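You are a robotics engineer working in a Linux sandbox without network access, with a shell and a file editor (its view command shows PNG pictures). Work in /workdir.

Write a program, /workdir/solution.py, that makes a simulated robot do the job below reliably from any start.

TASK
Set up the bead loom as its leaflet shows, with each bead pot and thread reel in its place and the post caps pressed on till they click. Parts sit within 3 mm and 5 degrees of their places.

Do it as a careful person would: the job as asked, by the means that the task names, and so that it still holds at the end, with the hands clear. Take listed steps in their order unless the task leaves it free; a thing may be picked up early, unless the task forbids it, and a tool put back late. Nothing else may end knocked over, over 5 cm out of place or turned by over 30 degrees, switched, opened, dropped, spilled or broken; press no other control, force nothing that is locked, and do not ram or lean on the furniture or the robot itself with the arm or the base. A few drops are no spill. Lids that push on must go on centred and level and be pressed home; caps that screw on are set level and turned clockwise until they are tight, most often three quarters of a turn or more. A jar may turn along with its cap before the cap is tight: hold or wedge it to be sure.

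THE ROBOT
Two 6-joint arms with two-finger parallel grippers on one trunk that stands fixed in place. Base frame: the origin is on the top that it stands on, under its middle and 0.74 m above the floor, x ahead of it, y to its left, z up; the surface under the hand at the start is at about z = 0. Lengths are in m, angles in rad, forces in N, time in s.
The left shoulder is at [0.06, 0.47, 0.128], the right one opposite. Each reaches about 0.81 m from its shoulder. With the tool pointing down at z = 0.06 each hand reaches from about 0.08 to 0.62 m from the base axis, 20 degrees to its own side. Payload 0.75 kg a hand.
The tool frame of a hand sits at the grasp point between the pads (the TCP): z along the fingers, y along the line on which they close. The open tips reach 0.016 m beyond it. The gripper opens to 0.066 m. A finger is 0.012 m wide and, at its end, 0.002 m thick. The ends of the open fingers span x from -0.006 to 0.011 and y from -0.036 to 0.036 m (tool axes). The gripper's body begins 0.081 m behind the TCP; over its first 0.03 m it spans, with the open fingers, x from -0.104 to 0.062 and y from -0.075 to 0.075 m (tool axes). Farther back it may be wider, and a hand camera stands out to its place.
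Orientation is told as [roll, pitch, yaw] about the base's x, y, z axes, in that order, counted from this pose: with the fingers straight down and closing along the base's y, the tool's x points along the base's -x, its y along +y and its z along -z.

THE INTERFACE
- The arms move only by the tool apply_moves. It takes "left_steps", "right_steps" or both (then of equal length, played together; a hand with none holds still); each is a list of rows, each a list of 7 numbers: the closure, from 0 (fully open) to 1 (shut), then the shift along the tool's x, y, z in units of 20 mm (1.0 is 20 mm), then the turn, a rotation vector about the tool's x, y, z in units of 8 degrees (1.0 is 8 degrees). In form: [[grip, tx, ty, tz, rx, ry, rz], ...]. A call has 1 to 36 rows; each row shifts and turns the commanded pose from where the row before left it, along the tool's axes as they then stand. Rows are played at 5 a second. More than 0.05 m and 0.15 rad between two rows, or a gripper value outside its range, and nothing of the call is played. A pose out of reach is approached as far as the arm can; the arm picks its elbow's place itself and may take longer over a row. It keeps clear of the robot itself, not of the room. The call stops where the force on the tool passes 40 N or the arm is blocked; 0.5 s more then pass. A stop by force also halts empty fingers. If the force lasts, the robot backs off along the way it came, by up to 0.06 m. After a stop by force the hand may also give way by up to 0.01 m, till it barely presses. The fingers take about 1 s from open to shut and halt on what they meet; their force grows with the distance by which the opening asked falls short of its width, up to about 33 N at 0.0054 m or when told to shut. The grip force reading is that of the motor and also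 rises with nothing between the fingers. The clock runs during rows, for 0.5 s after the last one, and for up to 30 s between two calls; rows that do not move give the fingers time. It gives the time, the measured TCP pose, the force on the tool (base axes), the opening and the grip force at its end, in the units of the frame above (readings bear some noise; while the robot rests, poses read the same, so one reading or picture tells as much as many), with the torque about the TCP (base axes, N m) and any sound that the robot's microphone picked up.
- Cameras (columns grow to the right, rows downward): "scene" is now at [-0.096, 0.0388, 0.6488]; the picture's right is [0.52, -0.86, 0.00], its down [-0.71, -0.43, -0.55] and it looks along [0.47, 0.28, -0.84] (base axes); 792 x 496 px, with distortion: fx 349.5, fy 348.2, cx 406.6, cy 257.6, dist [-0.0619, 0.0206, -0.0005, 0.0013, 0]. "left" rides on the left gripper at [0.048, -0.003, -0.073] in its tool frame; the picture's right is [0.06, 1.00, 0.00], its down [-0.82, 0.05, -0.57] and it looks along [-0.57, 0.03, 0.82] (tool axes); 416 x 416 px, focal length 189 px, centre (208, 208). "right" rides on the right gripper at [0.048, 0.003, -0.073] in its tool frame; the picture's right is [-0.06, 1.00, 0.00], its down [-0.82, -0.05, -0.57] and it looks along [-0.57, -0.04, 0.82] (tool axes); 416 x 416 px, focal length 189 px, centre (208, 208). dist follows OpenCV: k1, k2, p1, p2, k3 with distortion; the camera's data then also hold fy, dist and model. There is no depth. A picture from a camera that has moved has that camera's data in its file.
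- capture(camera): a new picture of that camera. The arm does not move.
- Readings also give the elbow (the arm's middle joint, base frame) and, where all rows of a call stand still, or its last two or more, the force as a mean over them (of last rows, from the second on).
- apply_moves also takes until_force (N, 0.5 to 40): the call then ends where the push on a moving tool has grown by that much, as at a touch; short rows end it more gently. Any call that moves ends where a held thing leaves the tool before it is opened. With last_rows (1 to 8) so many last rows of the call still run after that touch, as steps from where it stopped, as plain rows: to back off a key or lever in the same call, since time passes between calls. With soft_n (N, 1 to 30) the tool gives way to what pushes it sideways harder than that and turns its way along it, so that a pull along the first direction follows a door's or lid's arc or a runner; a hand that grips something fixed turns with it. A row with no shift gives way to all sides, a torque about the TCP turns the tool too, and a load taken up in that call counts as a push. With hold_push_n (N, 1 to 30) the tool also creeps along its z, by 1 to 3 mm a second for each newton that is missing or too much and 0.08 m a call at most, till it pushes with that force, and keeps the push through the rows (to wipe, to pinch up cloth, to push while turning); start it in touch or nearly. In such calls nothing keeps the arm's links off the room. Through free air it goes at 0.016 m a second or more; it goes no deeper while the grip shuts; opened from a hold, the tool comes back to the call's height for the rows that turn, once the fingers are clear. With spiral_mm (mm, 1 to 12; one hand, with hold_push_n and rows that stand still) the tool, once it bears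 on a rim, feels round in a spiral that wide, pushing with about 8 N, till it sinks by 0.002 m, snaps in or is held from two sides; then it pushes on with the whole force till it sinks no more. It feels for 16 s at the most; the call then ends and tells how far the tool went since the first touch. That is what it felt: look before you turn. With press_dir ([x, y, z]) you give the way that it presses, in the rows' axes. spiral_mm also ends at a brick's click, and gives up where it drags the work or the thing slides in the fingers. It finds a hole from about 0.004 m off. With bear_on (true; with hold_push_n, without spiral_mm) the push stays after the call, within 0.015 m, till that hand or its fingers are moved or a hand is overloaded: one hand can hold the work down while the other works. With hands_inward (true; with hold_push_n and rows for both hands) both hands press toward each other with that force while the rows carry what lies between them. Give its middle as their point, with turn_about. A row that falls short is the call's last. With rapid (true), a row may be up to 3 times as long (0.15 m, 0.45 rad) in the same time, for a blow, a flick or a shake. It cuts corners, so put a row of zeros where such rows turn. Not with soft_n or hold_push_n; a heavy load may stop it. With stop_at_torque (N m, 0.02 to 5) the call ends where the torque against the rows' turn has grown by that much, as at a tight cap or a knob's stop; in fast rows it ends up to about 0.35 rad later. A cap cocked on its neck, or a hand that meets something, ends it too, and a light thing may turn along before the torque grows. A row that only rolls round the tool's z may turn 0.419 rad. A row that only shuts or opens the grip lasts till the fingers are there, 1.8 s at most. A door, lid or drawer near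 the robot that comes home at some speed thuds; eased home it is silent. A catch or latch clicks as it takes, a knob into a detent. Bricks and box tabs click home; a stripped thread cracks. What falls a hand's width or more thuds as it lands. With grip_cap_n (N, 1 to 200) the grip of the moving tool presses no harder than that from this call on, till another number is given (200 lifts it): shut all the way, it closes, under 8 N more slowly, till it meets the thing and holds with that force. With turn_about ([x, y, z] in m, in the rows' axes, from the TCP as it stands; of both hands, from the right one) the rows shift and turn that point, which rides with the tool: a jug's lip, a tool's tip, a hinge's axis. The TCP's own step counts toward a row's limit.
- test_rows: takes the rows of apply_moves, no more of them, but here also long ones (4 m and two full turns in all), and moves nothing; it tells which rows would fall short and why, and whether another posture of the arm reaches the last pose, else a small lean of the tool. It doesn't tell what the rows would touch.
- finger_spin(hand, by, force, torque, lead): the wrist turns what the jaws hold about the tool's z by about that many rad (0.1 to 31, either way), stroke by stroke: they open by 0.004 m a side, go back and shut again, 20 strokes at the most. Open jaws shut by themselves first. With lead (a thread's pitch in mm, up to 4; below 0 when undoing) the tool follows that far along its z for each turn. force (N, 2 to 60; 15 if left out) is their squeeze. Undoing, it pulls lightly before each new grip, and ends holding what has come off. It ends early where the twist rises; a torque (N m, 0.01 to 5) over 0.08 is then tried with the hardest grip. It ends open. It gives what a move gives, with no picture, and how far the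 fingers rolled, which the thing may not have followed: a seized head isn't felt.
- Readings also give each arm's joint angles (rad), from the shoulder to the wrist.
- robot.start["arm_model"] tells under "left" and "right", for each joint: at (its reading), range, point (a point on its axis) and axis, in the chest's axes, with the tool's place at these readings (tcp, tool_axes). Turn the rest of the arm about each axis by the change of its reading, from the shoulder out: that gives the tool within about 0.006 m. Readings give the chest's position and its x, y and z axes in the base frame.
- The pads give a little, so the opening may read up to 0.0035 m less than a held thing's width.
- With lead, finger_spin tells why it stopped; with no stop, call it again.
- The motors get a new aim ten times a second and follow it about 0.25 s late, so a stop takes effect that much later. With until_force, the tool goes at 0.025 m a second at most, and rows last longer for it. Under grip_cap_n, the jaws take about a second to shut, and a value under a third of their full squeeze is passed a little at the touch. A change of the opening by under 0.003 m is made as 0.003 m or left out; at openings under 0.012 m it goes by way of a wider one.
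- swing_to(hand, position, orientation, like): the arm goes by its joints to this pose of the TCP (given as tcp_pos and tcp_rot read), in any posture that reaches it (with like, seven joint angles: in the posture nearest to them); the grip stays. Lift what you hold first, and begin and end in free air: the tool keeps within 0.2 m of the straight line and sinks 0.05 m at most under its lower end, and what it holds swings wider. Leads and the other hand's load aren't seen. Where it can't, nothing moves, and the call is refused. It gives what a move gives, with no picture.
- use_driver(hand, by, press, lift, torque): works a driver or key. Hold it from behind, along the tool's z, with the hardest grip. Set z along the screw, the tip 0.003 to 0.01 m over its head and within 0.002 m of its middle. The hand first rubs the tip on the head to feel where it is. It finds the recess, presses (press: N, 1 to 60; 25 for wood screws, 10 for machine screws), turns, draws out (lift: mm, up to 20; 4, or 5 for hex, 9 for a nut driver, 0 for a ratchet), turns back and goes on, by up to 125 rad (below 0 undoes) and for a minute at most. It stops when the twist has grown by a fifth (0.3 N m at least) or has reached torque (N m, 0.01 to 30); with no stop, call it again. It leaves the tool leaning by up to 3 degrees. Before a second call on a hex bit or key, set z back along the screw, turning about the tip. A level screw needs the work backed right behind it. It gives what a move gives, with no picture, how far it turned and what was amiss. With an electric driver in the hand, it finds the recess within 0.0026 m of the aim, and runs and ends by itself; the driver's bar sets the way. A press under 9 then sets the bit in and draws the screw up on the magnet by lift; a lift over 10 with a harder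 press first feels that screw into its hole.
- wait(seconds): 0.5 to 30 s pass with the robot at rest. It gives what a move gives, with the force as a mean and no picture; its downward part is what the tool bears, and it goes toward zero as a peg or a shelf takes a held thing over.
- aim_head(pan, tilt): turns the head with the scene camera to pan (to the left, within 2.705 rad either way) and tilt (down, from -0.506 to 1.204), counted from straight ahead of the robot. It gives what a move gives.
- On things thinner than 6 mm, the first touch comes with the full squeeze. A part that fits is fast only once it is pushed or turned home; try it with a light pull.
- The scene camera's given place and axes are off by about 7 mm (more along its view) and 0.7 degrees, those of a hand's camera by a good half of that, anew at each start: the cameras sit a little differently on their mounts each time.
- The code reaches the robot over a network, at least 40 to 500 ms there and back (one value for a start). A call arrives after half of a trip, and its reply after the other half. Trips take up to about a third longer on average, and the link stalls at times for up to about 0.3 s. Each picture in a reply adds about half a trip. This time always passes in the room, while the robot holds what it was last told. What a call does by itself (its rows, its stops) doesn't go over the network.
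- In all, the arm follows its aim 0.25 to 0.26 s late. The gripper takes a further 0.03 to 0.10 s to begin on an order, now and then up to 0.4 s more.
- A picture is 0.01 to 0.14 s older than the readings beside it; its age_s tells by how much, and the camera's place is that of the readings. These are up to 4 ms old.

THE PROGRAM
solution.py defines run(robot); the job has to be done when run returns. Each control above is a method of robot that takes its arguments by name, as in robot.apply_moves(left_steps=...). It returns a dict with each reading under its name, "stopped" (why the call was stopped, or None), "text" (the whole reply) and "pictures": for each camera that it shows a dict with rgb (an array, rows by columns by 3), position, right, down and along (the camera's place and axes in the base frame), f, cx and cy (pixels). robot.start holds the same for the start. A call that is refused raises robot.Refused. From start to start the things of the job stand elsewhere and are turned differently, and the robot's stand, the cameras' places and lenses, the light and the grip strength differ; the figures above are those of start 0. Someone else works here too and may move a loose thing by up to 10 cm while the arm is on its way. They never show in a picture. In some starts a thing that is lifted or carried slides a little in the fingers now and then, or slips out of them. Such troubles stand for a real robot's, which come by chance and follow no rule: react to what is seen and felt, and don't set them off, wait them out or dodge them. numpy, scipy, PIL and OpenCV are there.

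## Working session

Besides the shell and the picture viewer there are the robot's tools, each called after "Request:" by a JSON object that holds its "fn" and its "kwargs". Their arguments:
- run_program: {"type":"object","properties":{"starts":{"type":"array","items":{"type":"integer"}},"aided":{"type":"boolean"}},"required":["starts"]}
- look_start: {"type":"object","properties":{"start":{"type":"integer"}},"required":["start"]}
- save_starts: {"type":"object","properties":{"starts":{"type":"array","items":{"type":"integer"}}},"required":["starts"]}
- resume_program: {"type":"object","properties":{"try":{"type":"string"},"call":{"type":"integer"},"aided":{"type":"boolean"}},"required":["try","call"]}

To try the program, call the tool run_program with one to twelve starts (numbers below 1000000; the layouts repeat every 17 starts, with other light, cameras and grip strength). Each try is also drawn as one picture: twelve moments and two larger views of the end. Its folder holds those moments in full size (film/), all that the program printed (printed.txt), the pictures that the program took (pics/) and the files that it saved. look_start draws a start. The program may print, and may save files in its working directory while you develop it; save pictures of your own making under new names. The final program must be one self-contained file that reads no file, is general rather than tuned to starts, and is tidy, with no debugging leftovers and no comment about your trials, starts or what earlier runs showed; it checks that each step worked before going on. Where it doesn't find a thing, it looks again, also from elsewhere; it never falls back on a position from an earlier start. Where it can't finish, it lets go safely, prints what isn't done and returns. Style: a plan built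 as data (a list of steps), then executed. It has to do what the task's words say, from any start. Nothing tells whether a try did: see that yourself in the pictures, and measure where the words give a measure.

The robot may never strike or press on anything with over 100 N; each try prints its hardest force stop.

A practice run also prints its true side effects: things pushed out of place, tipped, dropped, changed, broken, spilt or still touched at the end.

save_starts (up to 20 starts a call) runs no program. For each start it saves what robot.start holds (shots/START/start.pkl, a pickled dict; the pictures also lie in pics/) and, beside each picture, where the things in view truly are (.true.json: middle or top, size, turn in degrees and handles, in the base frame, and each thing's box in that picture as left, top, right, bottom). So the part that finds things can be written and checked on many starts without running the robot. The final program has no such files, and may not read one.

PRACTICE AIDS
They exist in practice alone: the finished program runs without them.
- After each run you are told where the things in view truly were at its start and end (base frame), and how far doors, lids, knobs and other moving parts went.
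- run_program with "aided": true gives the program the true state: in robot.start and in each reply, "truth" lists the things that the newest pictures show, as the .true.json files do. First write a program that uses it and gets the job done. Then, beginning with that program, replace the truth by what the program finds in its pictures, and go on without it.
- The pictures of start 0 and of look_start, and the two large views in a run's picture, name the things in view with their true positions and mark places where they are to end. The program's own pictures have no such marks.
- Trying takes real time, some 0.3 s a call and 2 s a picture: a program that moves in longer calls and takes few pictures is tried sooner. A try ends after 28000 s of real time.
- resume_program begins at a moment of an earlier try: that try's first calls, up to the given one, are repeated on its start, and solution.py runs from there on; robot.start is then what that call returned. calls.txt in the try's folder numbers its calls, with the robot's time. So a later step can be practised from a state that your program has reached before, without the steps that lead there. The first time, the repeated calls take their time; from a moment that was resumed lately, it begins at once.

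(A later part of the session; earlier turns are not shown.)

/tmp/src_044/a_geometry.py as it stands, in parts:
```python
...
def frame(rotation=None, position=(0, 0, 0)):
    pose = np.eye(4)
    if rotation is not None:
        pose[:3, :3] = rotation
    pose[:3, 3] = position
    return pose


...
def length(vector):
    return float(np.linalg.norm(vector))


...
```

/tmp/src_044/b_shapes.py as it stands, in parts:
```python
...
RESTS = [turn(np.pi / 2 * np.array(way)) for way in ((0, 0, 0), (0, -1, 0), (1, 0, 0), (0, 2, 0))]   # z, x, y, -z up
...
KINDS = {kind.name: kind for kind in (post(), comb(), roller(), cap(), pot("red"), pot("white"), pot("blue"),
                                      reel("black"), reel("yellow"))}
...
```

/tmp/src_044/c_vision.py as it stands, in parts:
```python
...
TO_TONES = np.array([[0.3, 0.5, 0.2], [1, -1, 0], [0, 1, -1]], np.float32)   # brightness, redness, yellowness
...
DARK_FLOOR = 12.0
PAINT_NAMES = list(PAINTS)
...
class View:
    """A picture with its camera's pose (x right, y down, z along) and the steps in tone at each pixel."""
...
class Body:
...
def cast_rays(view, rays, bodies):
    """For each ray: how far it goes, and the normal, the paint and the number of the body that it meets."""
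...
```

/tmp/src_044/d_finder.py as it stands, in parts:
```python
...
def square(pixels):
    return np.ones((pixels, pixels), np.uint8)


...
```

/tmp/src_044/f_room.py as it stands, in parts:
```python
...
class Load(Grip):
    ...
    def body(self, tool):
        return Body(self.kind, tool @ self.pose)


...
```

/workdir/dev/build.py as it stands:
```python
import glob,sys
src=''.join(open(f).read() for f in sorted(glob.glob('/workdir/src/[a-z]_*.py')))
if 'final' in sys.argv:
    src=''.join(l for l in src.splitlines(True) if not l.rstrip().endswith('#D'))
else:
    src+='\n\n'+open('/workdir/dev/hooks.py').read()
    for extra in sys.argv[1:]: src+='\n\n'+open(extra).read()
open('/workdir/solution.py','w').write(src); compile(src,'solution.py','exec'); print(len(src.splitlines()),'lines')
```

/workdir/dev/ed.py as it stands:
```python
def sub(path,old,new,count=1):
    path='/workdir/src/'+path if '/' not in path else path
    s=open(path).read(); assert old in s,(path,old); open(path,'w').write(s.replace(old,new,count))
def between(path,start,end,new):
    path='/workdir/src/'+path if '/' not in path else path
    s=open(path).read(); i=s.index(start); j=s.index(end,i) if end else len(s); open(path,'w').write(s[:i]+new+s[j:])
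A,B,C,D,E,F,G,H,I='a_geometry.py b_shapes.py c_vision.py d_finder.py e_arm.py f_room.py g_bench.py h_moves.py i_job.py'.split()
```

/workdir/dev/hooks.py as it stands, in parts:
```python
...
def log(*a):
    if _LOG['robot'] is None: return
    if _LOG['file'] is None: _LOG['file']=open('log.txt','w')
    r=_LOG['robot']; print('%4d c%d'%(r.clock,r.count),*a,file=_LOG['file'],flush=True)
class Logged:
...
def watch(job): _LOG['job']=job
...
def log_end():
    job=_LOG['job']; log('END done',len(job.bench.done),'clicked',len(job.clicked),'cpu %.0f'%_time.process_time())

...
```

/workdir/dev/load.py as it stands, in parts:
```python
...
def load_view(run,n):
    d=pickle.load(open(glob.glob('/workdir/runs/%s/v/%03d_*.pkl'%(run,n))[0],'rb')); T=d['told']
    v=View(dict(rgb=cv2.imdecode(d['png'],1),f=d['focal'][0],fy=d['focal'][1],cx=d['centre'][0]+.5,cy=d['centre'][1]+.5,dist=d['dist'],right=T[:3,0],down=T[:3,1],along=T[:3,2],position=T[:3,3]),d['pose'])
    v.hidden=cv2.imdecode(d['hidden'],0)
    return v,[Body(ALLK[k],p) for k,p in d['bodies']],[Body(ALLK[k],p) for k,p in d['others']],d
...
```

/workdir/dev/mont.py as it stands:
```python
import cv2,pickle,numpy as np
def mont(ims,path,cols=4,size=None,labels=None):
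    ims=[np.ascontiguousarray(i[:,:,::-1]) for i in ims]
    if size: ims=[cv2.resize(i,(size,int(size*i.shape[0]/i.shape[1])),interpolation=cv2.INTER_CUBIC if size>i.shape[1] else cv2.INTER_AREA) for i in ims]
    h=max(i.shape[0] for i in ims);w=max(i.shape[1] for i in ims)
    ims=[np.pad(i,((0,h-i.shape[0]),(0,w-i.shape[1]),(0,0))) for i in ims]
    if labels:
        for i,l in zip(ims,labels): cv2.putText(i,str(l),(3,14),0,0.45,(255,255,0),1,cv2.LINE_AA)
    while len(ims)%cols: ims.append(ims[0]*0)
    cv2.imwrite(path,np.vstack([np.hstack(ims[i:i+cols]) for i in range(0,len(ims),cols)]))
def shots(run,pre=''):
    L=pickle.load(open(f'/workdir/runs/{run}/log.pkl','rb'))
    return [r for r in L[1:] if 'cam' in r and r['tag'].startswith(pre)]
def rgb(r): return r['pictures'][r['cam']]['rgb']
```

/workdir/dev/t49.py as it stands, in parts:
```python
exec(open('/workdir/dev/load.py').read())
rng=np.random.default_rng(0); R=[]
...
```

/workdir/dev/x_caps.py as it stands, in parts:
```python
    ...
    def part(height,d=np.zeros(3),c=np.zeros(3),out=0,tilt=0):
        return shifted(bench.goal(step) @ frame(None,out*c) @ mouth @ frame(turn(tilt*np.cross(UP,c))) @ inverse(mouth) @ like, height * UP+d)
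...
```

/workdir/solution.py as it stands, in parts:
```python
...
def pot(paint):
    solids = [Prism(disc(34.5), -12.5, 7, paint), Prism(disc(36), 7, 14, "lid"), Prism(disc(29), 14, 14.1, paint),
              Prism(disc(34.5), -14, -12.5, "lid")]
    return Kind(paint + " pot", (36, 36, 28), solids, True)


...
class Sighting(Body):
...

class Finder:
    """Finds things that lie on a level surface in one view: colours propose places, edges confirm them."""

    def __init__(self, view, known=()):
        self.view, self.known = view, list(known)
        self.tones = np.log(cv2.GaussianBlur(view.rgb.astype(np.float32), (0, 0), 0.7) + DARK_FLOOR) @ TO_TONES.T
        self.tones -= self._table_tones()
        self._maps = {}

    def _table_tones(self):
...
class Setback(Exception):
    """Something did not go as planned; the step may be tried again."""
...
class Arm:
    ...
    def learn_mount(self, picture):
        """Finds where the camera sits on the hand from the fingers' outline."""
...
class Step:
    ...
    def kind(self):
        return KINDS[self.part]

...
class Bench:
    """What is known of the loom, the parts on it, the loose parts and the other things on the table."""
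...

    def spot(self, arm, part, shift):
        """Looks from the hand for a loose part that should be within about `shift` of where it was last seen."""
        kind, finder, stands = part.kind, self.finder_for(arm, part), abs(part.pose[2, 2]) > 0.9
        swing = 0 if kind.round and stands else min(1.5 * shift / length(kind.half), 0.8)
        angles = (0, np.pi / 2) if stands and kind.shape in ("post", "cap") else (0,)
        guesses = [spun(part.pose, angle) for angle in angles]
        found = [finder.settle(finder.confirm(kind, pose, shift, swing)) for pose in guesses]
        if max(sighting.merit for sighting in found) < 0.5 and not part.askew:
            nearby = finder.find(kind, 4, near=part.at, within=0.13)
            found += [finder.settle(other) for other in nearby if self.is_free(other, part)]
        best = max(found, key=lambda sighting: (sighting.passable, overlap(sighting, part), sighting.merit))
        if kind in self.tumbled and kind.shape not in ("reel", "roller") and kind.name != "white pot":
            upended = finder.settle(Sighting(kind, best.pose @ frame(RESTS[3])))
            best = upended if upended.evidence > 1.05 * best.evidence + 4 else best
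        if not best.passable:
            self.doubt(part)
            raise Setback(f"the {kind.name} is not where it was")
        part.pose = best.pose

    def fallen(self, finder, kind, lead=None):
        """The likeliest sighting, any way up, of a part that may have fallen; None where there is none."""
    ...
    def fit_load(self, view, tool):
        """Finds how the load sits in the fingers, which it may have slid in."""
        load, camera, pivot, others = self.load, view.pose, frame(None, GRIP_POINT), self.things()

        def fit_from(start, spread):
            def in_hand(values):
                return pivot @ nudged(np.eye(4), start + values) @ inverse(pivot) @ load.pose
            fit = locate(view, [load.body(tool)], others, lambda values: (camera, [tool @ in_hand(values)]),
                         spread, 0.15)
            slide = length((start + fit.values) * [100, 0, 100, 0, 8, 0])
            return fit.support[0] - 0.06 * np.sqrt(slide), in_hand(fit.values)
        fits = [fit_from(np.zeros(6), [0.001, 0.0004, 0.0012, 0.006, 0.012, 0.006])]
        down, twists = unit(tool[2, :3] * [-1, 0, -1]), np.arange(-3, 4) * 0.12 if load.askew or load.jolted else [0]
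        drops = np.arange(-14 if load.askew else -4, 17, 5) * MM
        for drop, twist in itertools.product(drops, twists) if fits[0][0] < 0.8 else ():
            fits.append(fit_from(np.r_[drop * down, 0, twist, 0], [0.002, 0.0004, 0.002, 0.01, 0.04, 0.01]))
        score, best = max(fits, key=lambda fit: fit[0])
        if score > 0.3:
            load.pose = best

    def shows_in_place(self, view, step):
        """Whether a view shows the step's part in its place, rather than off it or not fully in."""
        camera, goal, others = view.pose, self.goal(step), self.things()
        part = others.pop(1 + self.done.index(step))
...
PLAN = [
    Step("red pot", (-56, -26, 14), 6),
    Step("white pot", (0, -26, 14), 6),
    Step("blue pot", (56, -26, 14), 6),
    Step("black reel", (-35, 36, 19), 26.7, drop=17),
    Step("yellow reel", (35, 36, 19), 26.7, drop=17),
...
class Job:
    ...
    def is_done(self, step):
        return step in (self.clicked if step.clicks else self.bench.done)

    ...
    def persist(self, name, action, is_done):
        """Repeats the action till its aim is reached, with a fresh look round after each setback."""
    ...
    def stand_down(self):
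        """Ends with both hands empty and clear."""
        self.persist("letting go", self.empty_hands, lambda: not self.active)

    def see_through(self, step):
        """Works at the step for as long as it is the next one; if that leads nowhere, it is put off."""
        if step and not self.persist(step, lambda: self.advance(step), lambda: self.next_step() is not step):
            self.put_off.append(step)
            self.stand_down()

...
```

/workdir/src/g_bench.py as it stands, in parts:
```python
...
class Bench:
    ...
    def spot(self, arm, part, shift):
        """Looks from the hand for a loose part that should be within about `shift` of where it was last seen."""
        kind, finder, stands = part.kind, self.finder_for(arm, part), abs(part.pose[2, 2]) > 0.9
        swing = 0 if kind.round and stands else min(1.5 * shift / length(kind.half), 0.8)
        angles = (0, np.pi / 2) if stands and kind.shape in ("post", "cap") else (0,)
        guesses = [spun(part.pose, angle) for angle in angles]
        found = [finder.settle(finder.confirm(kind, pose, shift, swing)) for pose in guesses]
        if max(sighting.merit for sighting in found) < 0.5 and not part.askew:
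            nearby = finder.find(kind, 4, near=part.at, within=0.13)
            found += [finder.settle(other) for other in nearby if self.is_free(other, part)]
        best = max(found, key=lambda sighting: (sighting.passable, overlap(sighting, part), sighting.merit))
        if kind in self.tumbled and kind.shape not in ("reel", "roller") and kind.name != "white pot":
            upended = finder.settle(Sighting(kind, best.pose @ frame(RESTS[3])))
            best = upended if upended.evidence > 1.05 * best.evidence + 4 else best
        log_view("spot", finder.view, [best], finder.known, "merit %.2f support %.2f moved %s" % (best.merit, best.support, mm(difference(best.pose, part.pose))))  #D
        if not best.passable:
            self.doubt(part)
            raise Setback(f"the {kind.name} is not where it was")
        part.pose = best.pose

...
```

```bash
cd /workdir; cat > /tmp/w5.py <<'E'
exec(open('/workdir/dev/load.py').read())
W=KINDS['white pot']
def score(view, body, top=235, cap=0.05, t=0.016):
    rays = view.rays(np.mgrid[:view.size[0], :view.size[1]].T)
    paints = np.reshape([cast_rays(view, rays, [Body(body.kind, pose)])[2] for pose in (body.pose, body.pose @ frame(RESTS[3]))], (2, *view.hidden.shape))
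    image = cv2.GaussianBlur(view.rgb.astype(np.float32), (0, 0), 0.6)
    grain = cv2.morphologyEx(np.log(image + DARK_FLOOR) @ TO_TONES[0], cv2.MORPH_BLACKHAT, square(5))
    telling = (paints == PAINT_NAMES.index("white")) & (paints[::-1] == PAINT_NAMES.index("lid")) & (view.hidden == 0) & (image.max(2) < top)
    grainy, plain = (np.minimum(grain[cv2.erode(np.uint8(area), square(3)) > 0], cap) - t for area in telling)
    return (grainy.sum() - plain.sum()) / (len(grainy) + len(plain) + 100)*1000, len(grainy), len(plain)
from multiprocessing import Pool
def f(a):
    run,n,pose=a; v=load_view(run,n)[0]; return (run,n,round(pose[2,2],1),*score(v,Body(W,pose)),round(length(pose[:3,3]-v.pose[:3,3]),2))
for name in('white','whiteheld'):
    with Pool(8) as p: R=p.map(f,pickle.load(open('/tmp/%s.pkl'%name,'rb')))
    R.sort(key=lambda r:r[3]); print(name,len(R))
    for r in R[:10]+R[len(R)//4:len(R)//4+1]+R[len(R)//2:len(R)//2+1]: print('%s %d z%.1f  %.1f  %d %d d%.2f'%r)
    print('lying'); 
    for r in R:
        if r[2]<0.9: print('%s %d z%.1f  %.1f  %d %d d%.2f'%r)
t=time.time()
for n,d,pose in pickle.load(open('/tmp/white168.pkl','rb')):
    true=pose[:3,2]@([0,0,1] if n<140 else [0,0,-1] if n>820 else [.58,-.81,0])
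    print('right' if true>0 else 'WRONG',n,'%.1f %d %d'%score(View(d),Body(W,pose)))
print(time.time()-t)
E
OMP_NUM_THREADS=1 python3 /tmp/w5.py
```

```text
white 150
034_start127 22 z-0.0  -7.6  165 4 d0.25
034_start127 20 z0.0  -7.5  315 391 d0.14
034_start127 18 z0.0  -6.1  194 359 d0.14
030_start114 9 z1.0  -5.6  587 0 d0.22
034_start128 9 z1.0  -5.3  31 64 d0.23
034_start127 24 z0.0  -3.4  57 114 d0.20
034_start127 26 z-0.0  -3.2  45 111 d0.21
034_start127 19 z0.0  -2.7  57 98 d0.21
033_start122 9 z1.0  -2.1  10 38 d0.22
038_start141 10 z1.0  -1.7  43 103 d0.17
043_start163 9 z1.0  0.9  12 49 d0.21
029_start107 16 z1.0  10.2  1220 142 d0.13
lying
034_start127 22 z-0.0  -7.6  165 4 d0.25
034_start127 20 z0.0  -7.5  315 391 d0.14
034_start127 18 z0.0  -6.1  194 359 d0.14
034_start127 24 z0.0  -3.4  57 114 d0.20
034_start127 26 z-0.0  -3.2  45 111 d0.21
034_start127 19 z0.0  -2.7  57 98 d0.21
034_start127 17 z-0.0  0.7  79 52 d0.21
034_start127 31 z-0.0  0.9  172 14 d0.25
034_start127 32 z-0.0  4.4  287 27 d0.15
034_start127 27 z0.0  5.7  38 83 d0.21
034_start127 23 z-0.0  5.9  35 87 d0.20
034_start127 25 z-0.0  7.9  66 109 d0.21
034_start127 28 z0.0  8.5  61 114 d0.21
034_start127 29 z0.0  9.7  182 384 d0.14
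whiteheld 131
034_start127 21 z-0.0  -11.1  531 1244 d0.10
030_start108 11 z1.0  2.3  2327 396 d0.10
034_start127 33 z1.0  6.5  671 619 d0.10
029_start106 17 z1.0  6.7  2819 39 d0.10
030_start108 12 z1.0  6.8  1481 391 d0.10
036_start136 11 z1.0  7.0  2766 265 d0.09
029_start106 18 z1.0  7.2  2726 46 d0.10
036_start136 12 z1.0  7.4  2714 266 d0.09
027_start80 18 z1.0  7.6  1317 624 d0.09
027_start80 17 z1.0  7.7  1284 626 d0.10
043_start161 11 z1.0  9.9  2615 0 d0.10
038_start138 12 z1.0  11.7  2394 440 d0.09
lying
034_start127 21 z-0.0  -11.1  531 1244 d0.10
034_start127 30 z-0.0  8.9  515 1283 d0.10
right 90 0.0 0 0
right 93 4.2 14 0
right 96 0.7 2 0
right 103 2.6 17 0
WRONG 106 0.4 36 114
right 109 17.2 643 152
WRONG 130 -0.6 19 116
WRONG 133 0.0 0 1
WRONG 155 -10.5 209 32
WRONG 158 -11.9 763 78
WRONG 169 -2.2 41 41
right 172 9.0 144 187
right 193 0.0 0 0
right 195 -3.7 18 92
WRONG 198 3.3 19 24
WRONG 201 6.6 163 140
right 211 -4.0 41 53
right 214 -6.3 121 84
right 229 -3.8 21 39
WRONG 232 9.3 183 147
WRONG 438 5.0 26 42
right 441 -6.8 157 156
right 805 -7.9 205 14
right 808 -5.4 134 24
WRONG 828 1.5 0 12
WRONG 831 -9.5 36 141
0.8381960391998291
```

```bash
cd /workdir; python3 - <<'E'
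exec(open('dev/ed.py').read())
sub(D,'''class Finder:
    """Finds things''','''def bead_grain(view, pot):
    """How much better the grain of white beads suits a pot's pose than the pot turned over; its lid is plain white."""
    image = cv2.GaussianBlur(view.rgb.astype(np.float32), (0, 0), 0.6)
    grain = cv2.morphologyEx(np.log(image + DARK_FLOOR) @ TO_TONES[0], cv2.MORPH_BLACKHAT, square(5))
    rays = view.rays(np.mgrid[:view.size[0], :view.size[1]].T)
    paints = np.array([cast_rays(view, rays, [Body(pot.kind, pose)])[2].reshape(grain.shape)
                       for pose in (pot.pose, turned_over(pot.pose))])
    areas = (paints == PAINT_NAMES.index("white")) & (paints[::-1] == PAINT_NAMES.index("lid"))
    areas &= (view.hidden == 0) & (image.max(2) < 235)
    beads, lid = (np.minimum(grain[cv2.erode(np.uint8(area), square(3)) > 0], 0.05) - 0.016 for area in areas)
    return (beads.sum() - lid.sum()) / (len(beads) + len(lid) + 100)


class Finder:
    """Finds things''')
sub(D,'''def bead_grain(''','''def turned_over(pose):
    return pose @ frame(RESTS[3])


def bead_grain(''')
sub(G,'''    def spot(self, arm, part, shift):''','''    def is_reversed(self, view, body):
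        """Whether a close view shows that the white pot, whose colours tell nothing, has tumbled the other way up."""
        return (body.kind is KINDS["white pot"] and body.kind in self.tumbled
                and length(body.at - view.pose[:3, 3]) < 0.18 and bead_grain(view, body) < -0.004)

    def spot(self, arm, part, shift):''')
sub(G,'Sighting(kind, best.pose @ frame(RESTS[3]))','Sighting(kind, turned_over(best.pose))')
sub(G,'''        part.pose = best.pose

''','''        part.pose = turned_over(best.pose) if self.is_reversed(finder.view, best) else best.pose

''')
sub(G,'''        if score > 0.3:
            load.pose = best
''','''        if score > 0.3:
            load.pose = best
            if self.is_reversed(view, load.body(tool)):
                load.pose, load.axes, load.askew = turned_over(best), RESTS[3] @ load.axes, True
                raise Setback(f"the {load.kind.name} is held the other way up")
''')
open('dev/x_white.py','w').write('''
_W={'phase':0}
_plain_rev=Bench.is_reversed
def _rev(self,view,body):
    start=int(os.getcwd().split('start')[-1])
    if body.kind is KINDS['white pot']: log('GRAIN %.1f dist %.2f z %.1f phase %d load %s'%(bead_grain(view,body)*1000,length(body.at-view.pose[:3,3]),body.pose[2,2],_W['phase'],bool(self.load)))
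    if _W['phase']==0 and start%3: return False
    if start%2 and not self.load and _W['phase']<2: return False
    r=_plain_rev(self,view,body)
    if r: log('REVERSED'); _W['phase']=2
    return r
Bench.is_reversed=_rev
_plain_choose=Job.choose
def _choose(self,step):
    b=self.bench; pots=[p for p in b.loose if p.kind is KINDS['white pot']]
    if pots and 'flipped' not in _W:
        _W['flipped']=True; pots[0].pose=turned_over(pots[0].pose); b.tumbled.add(pots[0].kind); log('BELIEF FLIPPED')
    elif pots and _W['phase']==0 and pots[0].pose[2,2]>0.9: _W['phase']=1; log('CHECK ON')
    return _plain_choose(self,step)
Job.choose=_choose
def run(robot):
    robot=Logged(robot); job=Job(robot,PLAN); watch(job)
    job.next_step=lambda: None if job.is_done(PLAN[1]) or PLAN[1] in job.put_off else PLAN[1]
    for arm in job.bench.arms: arm.learn_mount(arm.robot.start["pictures"][arm.side])
    job.persist("looking round", job.prepare, lambda: job.ready)
    job.see_through(PLAN[1]); job.stand_down()
    print(job.is_done(PLAN[1]), job.setbacks); log_end()
''')
E
python3 dev/build.py dev/x_white.py; python3 -c "
import solution"
```

```text
2737 lines
```

Request:
{"fn": "run_program", "kwargs": {"starts": [15,1,2,4,6,7], "aided": true}}

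```text
start 15: the program ran to its end; ended at 175 s after 76 calls; force stops 0; side effects: none; picture: runs/045_start15/film.png
truly, at the start (base frame, m): loom base middle [0.27, 0.13, 0.024], turned -90.0 degrees; slotted post middle [0.47, 0.376, 0.032], turned -115.0 degrees; slotted post middle [0.07, 0.318, 0.032], turned 47.0 degrees; slotted post middle [0.134, 0.185, 0.032], turned 67.0 degrees; slotted post middle [0.127, 0.302, 0.032], turned 50.0 degrees; warp roller middle [0.448, 0.176, 0.012], turned -7.0 degrees; warp comb middle [0.368, 0.459, 0.03], turned 117.0 degrees; warp roller middle [0.367, -0.02, 0.012], turned 2.0 degrees; warp comb middle [0.248, 0.527, 0.03], turned -35.0 degrees; red bead pot middle [0.361, -0.157, 0.014], turned -81.0 degrees; white bead pot middle [0.471, -0.199, 0.014], turned -155.0 degrees; blue bead pot middle [0.43, -0.117, 0.014], turned 162.0 degrees; black thread reel middle [0.132, 0.008, 0.019], turned 56.0 degrees; yellow thread reel middle [0.425, 0.296, 0.019], turned 95.0 degrees; post cap middle [0.462, -0.033, 0.008], turned -97.0 degrees; post cap middle [0.239, -0.213, 0.008], turned -36.0 degrees
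truly, at the end (base frame, m): loom base middle [0.27, 0.13, 0.024], turned -90.0 degrees; slotted post middle [0.47, 0.376, 0.032], turned -115.0 degrees; slotted post middle [0.07, 0.318, 0.032], turned 47.0 degrees; slotted post middle [0.134, 0.185, 0.032], turned 67.0 degrees; slotted post middle [0.127, 0.302, 0.032], turned 50.0 degrees; warp roller middle [0.448, 0.176, 0.012], turned -7.0 degrees; warp comb middle [0.368, 0.459, 0.03], turned 117.0 degrees; warp roller middle [0.367, -0.02, 0.012], turned 2.0 degrees; warp comb middle [0.248, 0.527, 0.03], turned -35.0 degrees; red bead pot middle [0.361, -0.157, 0.014], turned -81.0 degrees; white bead pot middle [0.243, 0.13, 0.033], turned 134.0 degrees; blue bead pot middle [0.43, -0.117, 0.014], turned 162.0 degrees; black thread reel middle [0.132, 0.008, 0.019], turned 56.0 degrees; yellow thread reel middle [0.425, 0.296, 0.019], turned 95.0 degrees; post cap middle [0.462, -0.033, 0.008], turned -97.0 degrees; post cap middle [0.239, -0.213, 0.008], turned -36.0 degrees
True {Step(part='white pot', place=(0, -26, 14), depth=6, drop=4, clicks=False): Setback('the white pot is held the other way up')}

start 1: the program ran to its end; ended at 722 s after 293 calls; force stops 0; side effects: none; picture: runs/045_start1/film.png
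truly, at the start (base frame, m): loom base middle [0.283, 0.154, 0.024], turned -87.0 degrees; slotted post middle [0.095, 0.113, 0.032], turned -53.0 degrees; slotted post middle [0.446, 0.441, 0.032], turned -76.0 degrees; slotted post middle [0.162, 0.311, 0.032], turned 126.0 degrees; slotted post middle [0.106, 0.187, 0.032], turned 67.0 degrees; warp roller middle [0.213, 0.423, 0.012], turned 147.0 degrees; warp comb middle [0.047, 0.309, 0.03], turned 22.0 degrees; warp roller middle [0.428, 0.198, 0.012], turned -14.0 degrees; warp comb middle [0.355, 0.448, 0.03], turned 102.0 degrees; red bead pot middle [0.09, 0.028, 0.014], turned 88.0 degrees; white bead pot middle [0.202, -0.079, 0.014], turned -126.0 degrees; blue bead pot middle [0.252, -0.197, 0.014], turned -71.0 degrees; black thread reel middle [0.499, -0.15, 0.019], turned 144.0 degrees; yellow thread reel middle [0.332, -0.071, 0.019], turned -176.0 degrees; post cap middle [0.405, -0.053, 0.008], turned 24.0 degrees; post cap middle [0.418, -0.11, 0.008], turned 80.0 degrees
truly, at the end (base frame, m): loom base middle [0.283, 0.154, 0.024], turned -87.0 degrees; slotted post middle [0.095, 0.113, 0.032], turned -53.0 degrees; slotted post middle [0.446, 0.441, 0.032], turned -76.0 degrees; slotted post middle [0.162, 0.311, 0.032], turned 126.0 degrees; slotted post middle [0.106, 0.187, 0.032], turned 67.0 degrees; warp roller middle [0.213, 0.423, 0.012], turned 147.0 degrees; warp comb middle [0.047, 0.309, 0.03], turned 22.0 degrees; warp roller middle [0.428, 0.198, 0.012], turned -14.0 degrees; warp comb middle [0.355, 0.448, 0.03], turned 102.0 degrees; red bead pot middle [0.09, 0.028, 0.014], turned 88.0 degrees; white bead pot middle [0.258, 0.153, 0.033], turned -178.0 degrees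; blue bead pot middle [0.252, -0.197, 0.014], turned -71.0 degrees; black thread reel middle [0.499, -0.15, 0.019], turned 144.0 degrees; yellow thread reel middle [0.332, -0.071, 0.019], turned -176.0 degrees; post cap middle [0.405, -0.053, 0.008], turned 24.0 degrees; post cap middle [0.418, -0.11, 0.008], turned 80.0 degrees
True {Step(part='white pot', place=(0, -26, 14), depth=6, drop=4, clicks=False): Setback('the white pot is held the other way up')}

start 2: the program ran to its end; ended at 520 s after 188 calls; force stops 0; side effects: none; picture: runs/045_start2/film.png
truly, at the start (base frame, m): loom base middle [0.264, 0.112, 0.024], turned -83.0 degrees; slotted post middle [0.276, 0.323, 0.032], turned -76.0 degrees; slotted post middle [0.13, 0.213, 0.032], turned -144.0 degrees; slotted post middle [0.439, 0.26, 0.032], turned -41.0 degrees; slotted post middle [0.092, 0.037, 0.032], turned -18.0 degrees; warp roller middle [0.391, 0.21, 0.012], turned -3.0 degrees; warp comb middle [0.439, 0.332, 0.03], turned -100.0 degrees; warp roller middle [0.382, -0.033, 0.012], turned 2.0 degrees; warp comb middle [0.042, 0.311, 0.03], turned -174.0 degrees; red bead pot middle [0.297, -0.107, 0.014], turned 33.0 degrees; white bead pot middle [0.439, -0.067, 0.014], turned 97.0 degrees; blue bead pot middle [0.109, -0.184, 0.014], turned -4.0 degrees; black thread reel middle [0.412, -0.147, 0.019], turned 46.0 degrees; yellow thread reel middle [0.443, 0.05, 0.019], turned 78.0 degrees; post cap middle [0.187, -0.155, 0.008], turned -175.0 degrees; post cap middle [0.203, -0.208, 0.008], turned 68.0 degrees
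truly, at the end (base frame, m): loom base middle [0.264, 0.112, 0.024], turned -83.0 degrees; slotted post middle [0.276, 0.323, 0.032], turned -76.0 degrees; slotted post middle [0.13, 0.213, 0.032], turned -144.0 degrees; slotted post middle [0.439, 0.26, 0.032], turned -41.0 degrees; slotted post middle [0.092, 0.037, 0.032], turned -18.0 degrees; warp roller middle [0.391, 0.21, 0.012], turned -3.0 degrees; warp comb middle [0.439, 0.332, 0.03], turned -100.0 degrees; warp roller middle [0.382, -0.033, 0.012], turned 2.0 degrees; warp comb middle [0.042, 0.311, 0.03], turned -174.0 degrees; red bead pot middle [0.297, -0.107, 0.014], turned 33.0 degrees; white bead pot middle [0.239, 0.108, 0.033], turned -166.0 degrees; blue bead pot middle [0.109, -0.184, 0.014], turned -4.0 degrees; black thread reel middle [0.412, -0.147, 0.019], turned 46.0 degrees; yellow thread reel middle [0.443, 0.05, 0.019], turned 78.0 degrees; post cap middle [0.187, -0.155, 0.008], turned -175.0 degrees; post cap middle [0.203, -0.208, 0.008], turned 68.0 degrees
True {}

start 4: the program ran to its end; ended at 234 s after 88 calls; force stops 0; side effects: none; picture: runs/045_start4/film.png
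truly, at the start (base frame, m): loom base middle [0.258, 0.096, 0.024], turned -87.0 degrees; slotted post middle [0.456, 0.057, 0.032], turned -163.0 degrees; slotted post middle [0.081, 0.136, 0.032], turned -5.0 degrees; slotted post middle [0.413, 0.161, 0.032], turned -74.0 degrees; slotted post middle [0.149, 0.292, 0.032], turned -169.0 degrees; warp roller middle [0.431, 0.398, 0.012], turned -6.0 degrees; warp comb middle [0.05, 0.263, 0.03], turned 4.0 degrees; warp roller middle [0.553, -0.226, 0.012], turned 163.0 degrees; warp comb middle [0.322, 0.37, 0.03], turned 163.0 degrees; red bead pot middle [0.207, -0.241, 0.014], turned -92.0 degrees; white bead pot middle [0.288, -0.148, 0.014], turned 93.0 degrees; blue bead pot middle [0.385, 0.037, 0.014], turned -90.0 degrees; black thread reel middle [0.435, -0.047, 0.019], turned -3.0 degrees; yellow thread reel middle [0.441, 0.213, 0.019], turned 31.0 degrees; post cap middle [0.436, -0.132, 0.008], turned 87.0 degrees; post cap middle [0.107, -0.248, 0.008], turned -48.0 degrees
truly, at the end (base frame, m): loom base middle [0.258, 0.096, 0.024], turned -87.0 degrees; slotted post middle [0.456, 0.057, 0.032], turned -163.0 degrees; slotted post middle [0.081, 0.136, 0.032], turned -5.0 degrees; slotted post middle [0.413, 0.161, 0.032], turned -74.0 degrees; slotted post middle [0.149, 0.292, 0.032], turned -169.0 degrees; warp roller middle [0.431, 0.398, 0.012], turned -6.0 degrees; warp comb middle [0.05, 0.263, 0.03], turned 4.0 degrees; warp roller middle [0.553, -0.226, 0.012], turned 163.0 degrees; warp comb middle [0.322, 0.37, 0.03], turned 163.0 degrees; red bead pot middle [0.207, -0.241, 0.014], turned -92.0 degrees; white bead pot middle [0.232, 0.095, 0.033], turned -23.0 degrees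; blue bead pot middle [0.385, 0.037, 0.014], turned -90.0 degrees; black thread reel middle [0.435, -0.047, 0.019], turned -3.0 degrees; yellow thread reel middle [0.441, 0.213, 0.019], turned 31.0 degrees; post cap middle [0.436, -0.132, 0.008], turned 87.0 degrees; post cap middle [0.107, -0.248, 0.008], turned -48.0 degrees
True {Step(part='white pot', place=(0, -26, 14), depth=6, drop=4, clicks=False): Setback('the white pot is not where it was')}

start 6: the program ran to its end; ended at 125 s after 54 calls; force stops 0; side effects: none; picture: runs/045_start6/film.png
truly, at the start (base frame, m): loom base middle [0.174, 0.065, 0.024], turned 97.0 degrees; slotted post middle [0.258, 0.273, 0.032], turned -8.0 degrees; slotted post middle [0.32, 0.352, 0.032], turned 24.0 degrees; slotted post middle [0.314, 0.469, 0.032], turned -128.0 degrees; slotted post middle [0.253, 0.329, 0.032], turned 161.0 degrees; warp roller middle [0.422, 0.482, 0.012], turned 118.0 degrees; warp comb middle [0.42, 0.314, 0.03], turned -89.0 degrees; warp roller middle [0.345, 0.009, 0.012], turned 14.0 degrees; warp comb middle [0.301, 0.178, 0.03], turned 178.0 degrees; red bead pot middle [0.199, -0.209, 0.014], turned -179.0 degrees; white bead pot middle [0.378, -0.107, 0.014], turned 162.0 degrees; blue bead pot middle [0.058, -0.185, 0.014], turned 51.0 degrees; black thread reel middle [0.3, -0.166, 0.019], turned 162.0 degrees; yellow thread reel middle [0.391, 0.132, 0.019], turned 61.0 degrees; post cap middle [0.428, 0.059, 0.008], turned 76.0 degrees; post cap middle [0.46, -0.177, 0.008], turned -170.0 degrees
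truly, at the end (base frame, m): loom base middle [0.174, 0.065, 0.024], turned 97.0 degrees; slotted post middle [0.258, 0.273, 0.032], turned -8.0 degrees; slotted post middle [0.32, 0.352, 0.032], turned 24.0 degrees; slotted post middle [0.314, 0.469, 0.032], turned -128.0 degrees; slotted post middle [0.253, 0.329, 0.032], turned 161.0 degrees; warp roller middle [0.422, 0.482, 0.012], turned 118.0 degrees; warp comb middle [0.42, 0.314, 0.03], turned -89.0 degrees; warp roller middle [0.345, 0.009, 0.012], turned 14.0 degrees; warp comb middle [0.301, 0.178, 0.03], turned 178.0 degrees; red bead pot middle [0.199, -0.209, 0.014], turned -179.0 degrees; white bead pot middle [0.2, 0.069, 0.033], turned -120.0 degrees; blue bead pot middle [0.058, -0.185, 0.014], turned 51.0 degrees; black thread reel middle [0.3, -0.166, 0.019], turned 162.0 degrees; yellow thread reel middle [0.391, 0.132, 0.019], turned 61.0 degrees; post cap middle [0.428, 0.059, 0.008], turned 76.0 degrees; post cap middle [0.46, -0.177, 0.008], turned -170.0 degrees
True {}

start 7: the program ran to its end; ended at 560 s after 224 calls; force stops 0; side effects: none; picture: runs/045_start7/film.png
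truly, at the start (base frame, m): loom base middle [0.27, 0.08, 0.024], turned -90.0 degrees; slotted post middle [0.445, 0.376, 0.032], turned 87.0 degrees; slotted post middle [0.401, 0.112, 0.032], turned 95.0 degrees; slotted post middle [0.191, 0.343, 0.032], turned -63.0 degrees; slotted post middle [0.508, 0.396, 0.032], turned -126.0 degrees; warp roller middle [0.089, 0.138, 0.012], turned -10.0 degrees; warp comb middle [0.435, 0.291, 0.03], turned -35.0 degrees; warp roller middle [0.402, -0.064, 0.012], turned 8.0 degrees; warp comb middle [0.347, 0.375, 0.03], turned -26.0 degrees; red bead pot middle [0.076, -0.116, 0.014], turned -109.0 degrees; white bead pot middle [0.419, 0.053, 0.014], turned 8.0 degrees; blue bead pot middle [0.489, -0.24, 0.014], turned -36.0 degrees; black thread reel middle [0.163, -0.08, 0.019], turned -52.0 degrees; yellow thread reel middle [0.452, 0.18, 0.019], turned -159.0 degrees; post cap middle [0.466, -0.121, 0.008], turned -93.0 degrees; post cap middle [0.462, -0.052, 0.008], turned 26.0 degrees
truly, at the end (base frame, m): loom base middle [0.27, 0.081, 0.024], turned -90.0 degrees; slotted post middle [0.445, 0.376, 0.032], turned 87.0 degrees; slotted post middle [0.401, 0.112, 0.032], turned 95.0 degrees; slotted post middle [0.191, 0.343, 0.032], turned -63.0 degrees; slotted post middle [0.508, 0.396, 0.032], turned -126.0 degrees; warp roller middle [0.089, 0.138, 0.012], turned -10.0 degrees; warp comb middle [0.435, 0.291, 0.03], turned -35.0 degrees; warp roller middle [0.402, -0.064, 0.012], turned 8.0 degrees; warp comb middle [0.347, 0.375, 0.03], turned -26.0 degrees; red bead pot middle [0.076, -0.116, 0.014], turned -109.0 degrees; white bead pot middle [0.244, 0.082, 0.033], turned 164.0 degrees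; blue bead pot middle [0.489, -0.24, 0.014], turned -36.0 degrees; black thread reel middle [0.163, -0.08, 0.019], turned -52.0 degrees; yellow thread reel middle [0.452, 0.18, 0.019], turned -159.0 degrees; post cap middle [0.466, -0.121, 0.008], turned -93.0 degrees; post cap middle [0.462, -0.052, 0.008], turned 26.0 degrees
True {Step(part='white pot', place=(0, -26, 14), depth=6, drop=4, clicks=False): Setback('the white pot is held the other way up')}
```

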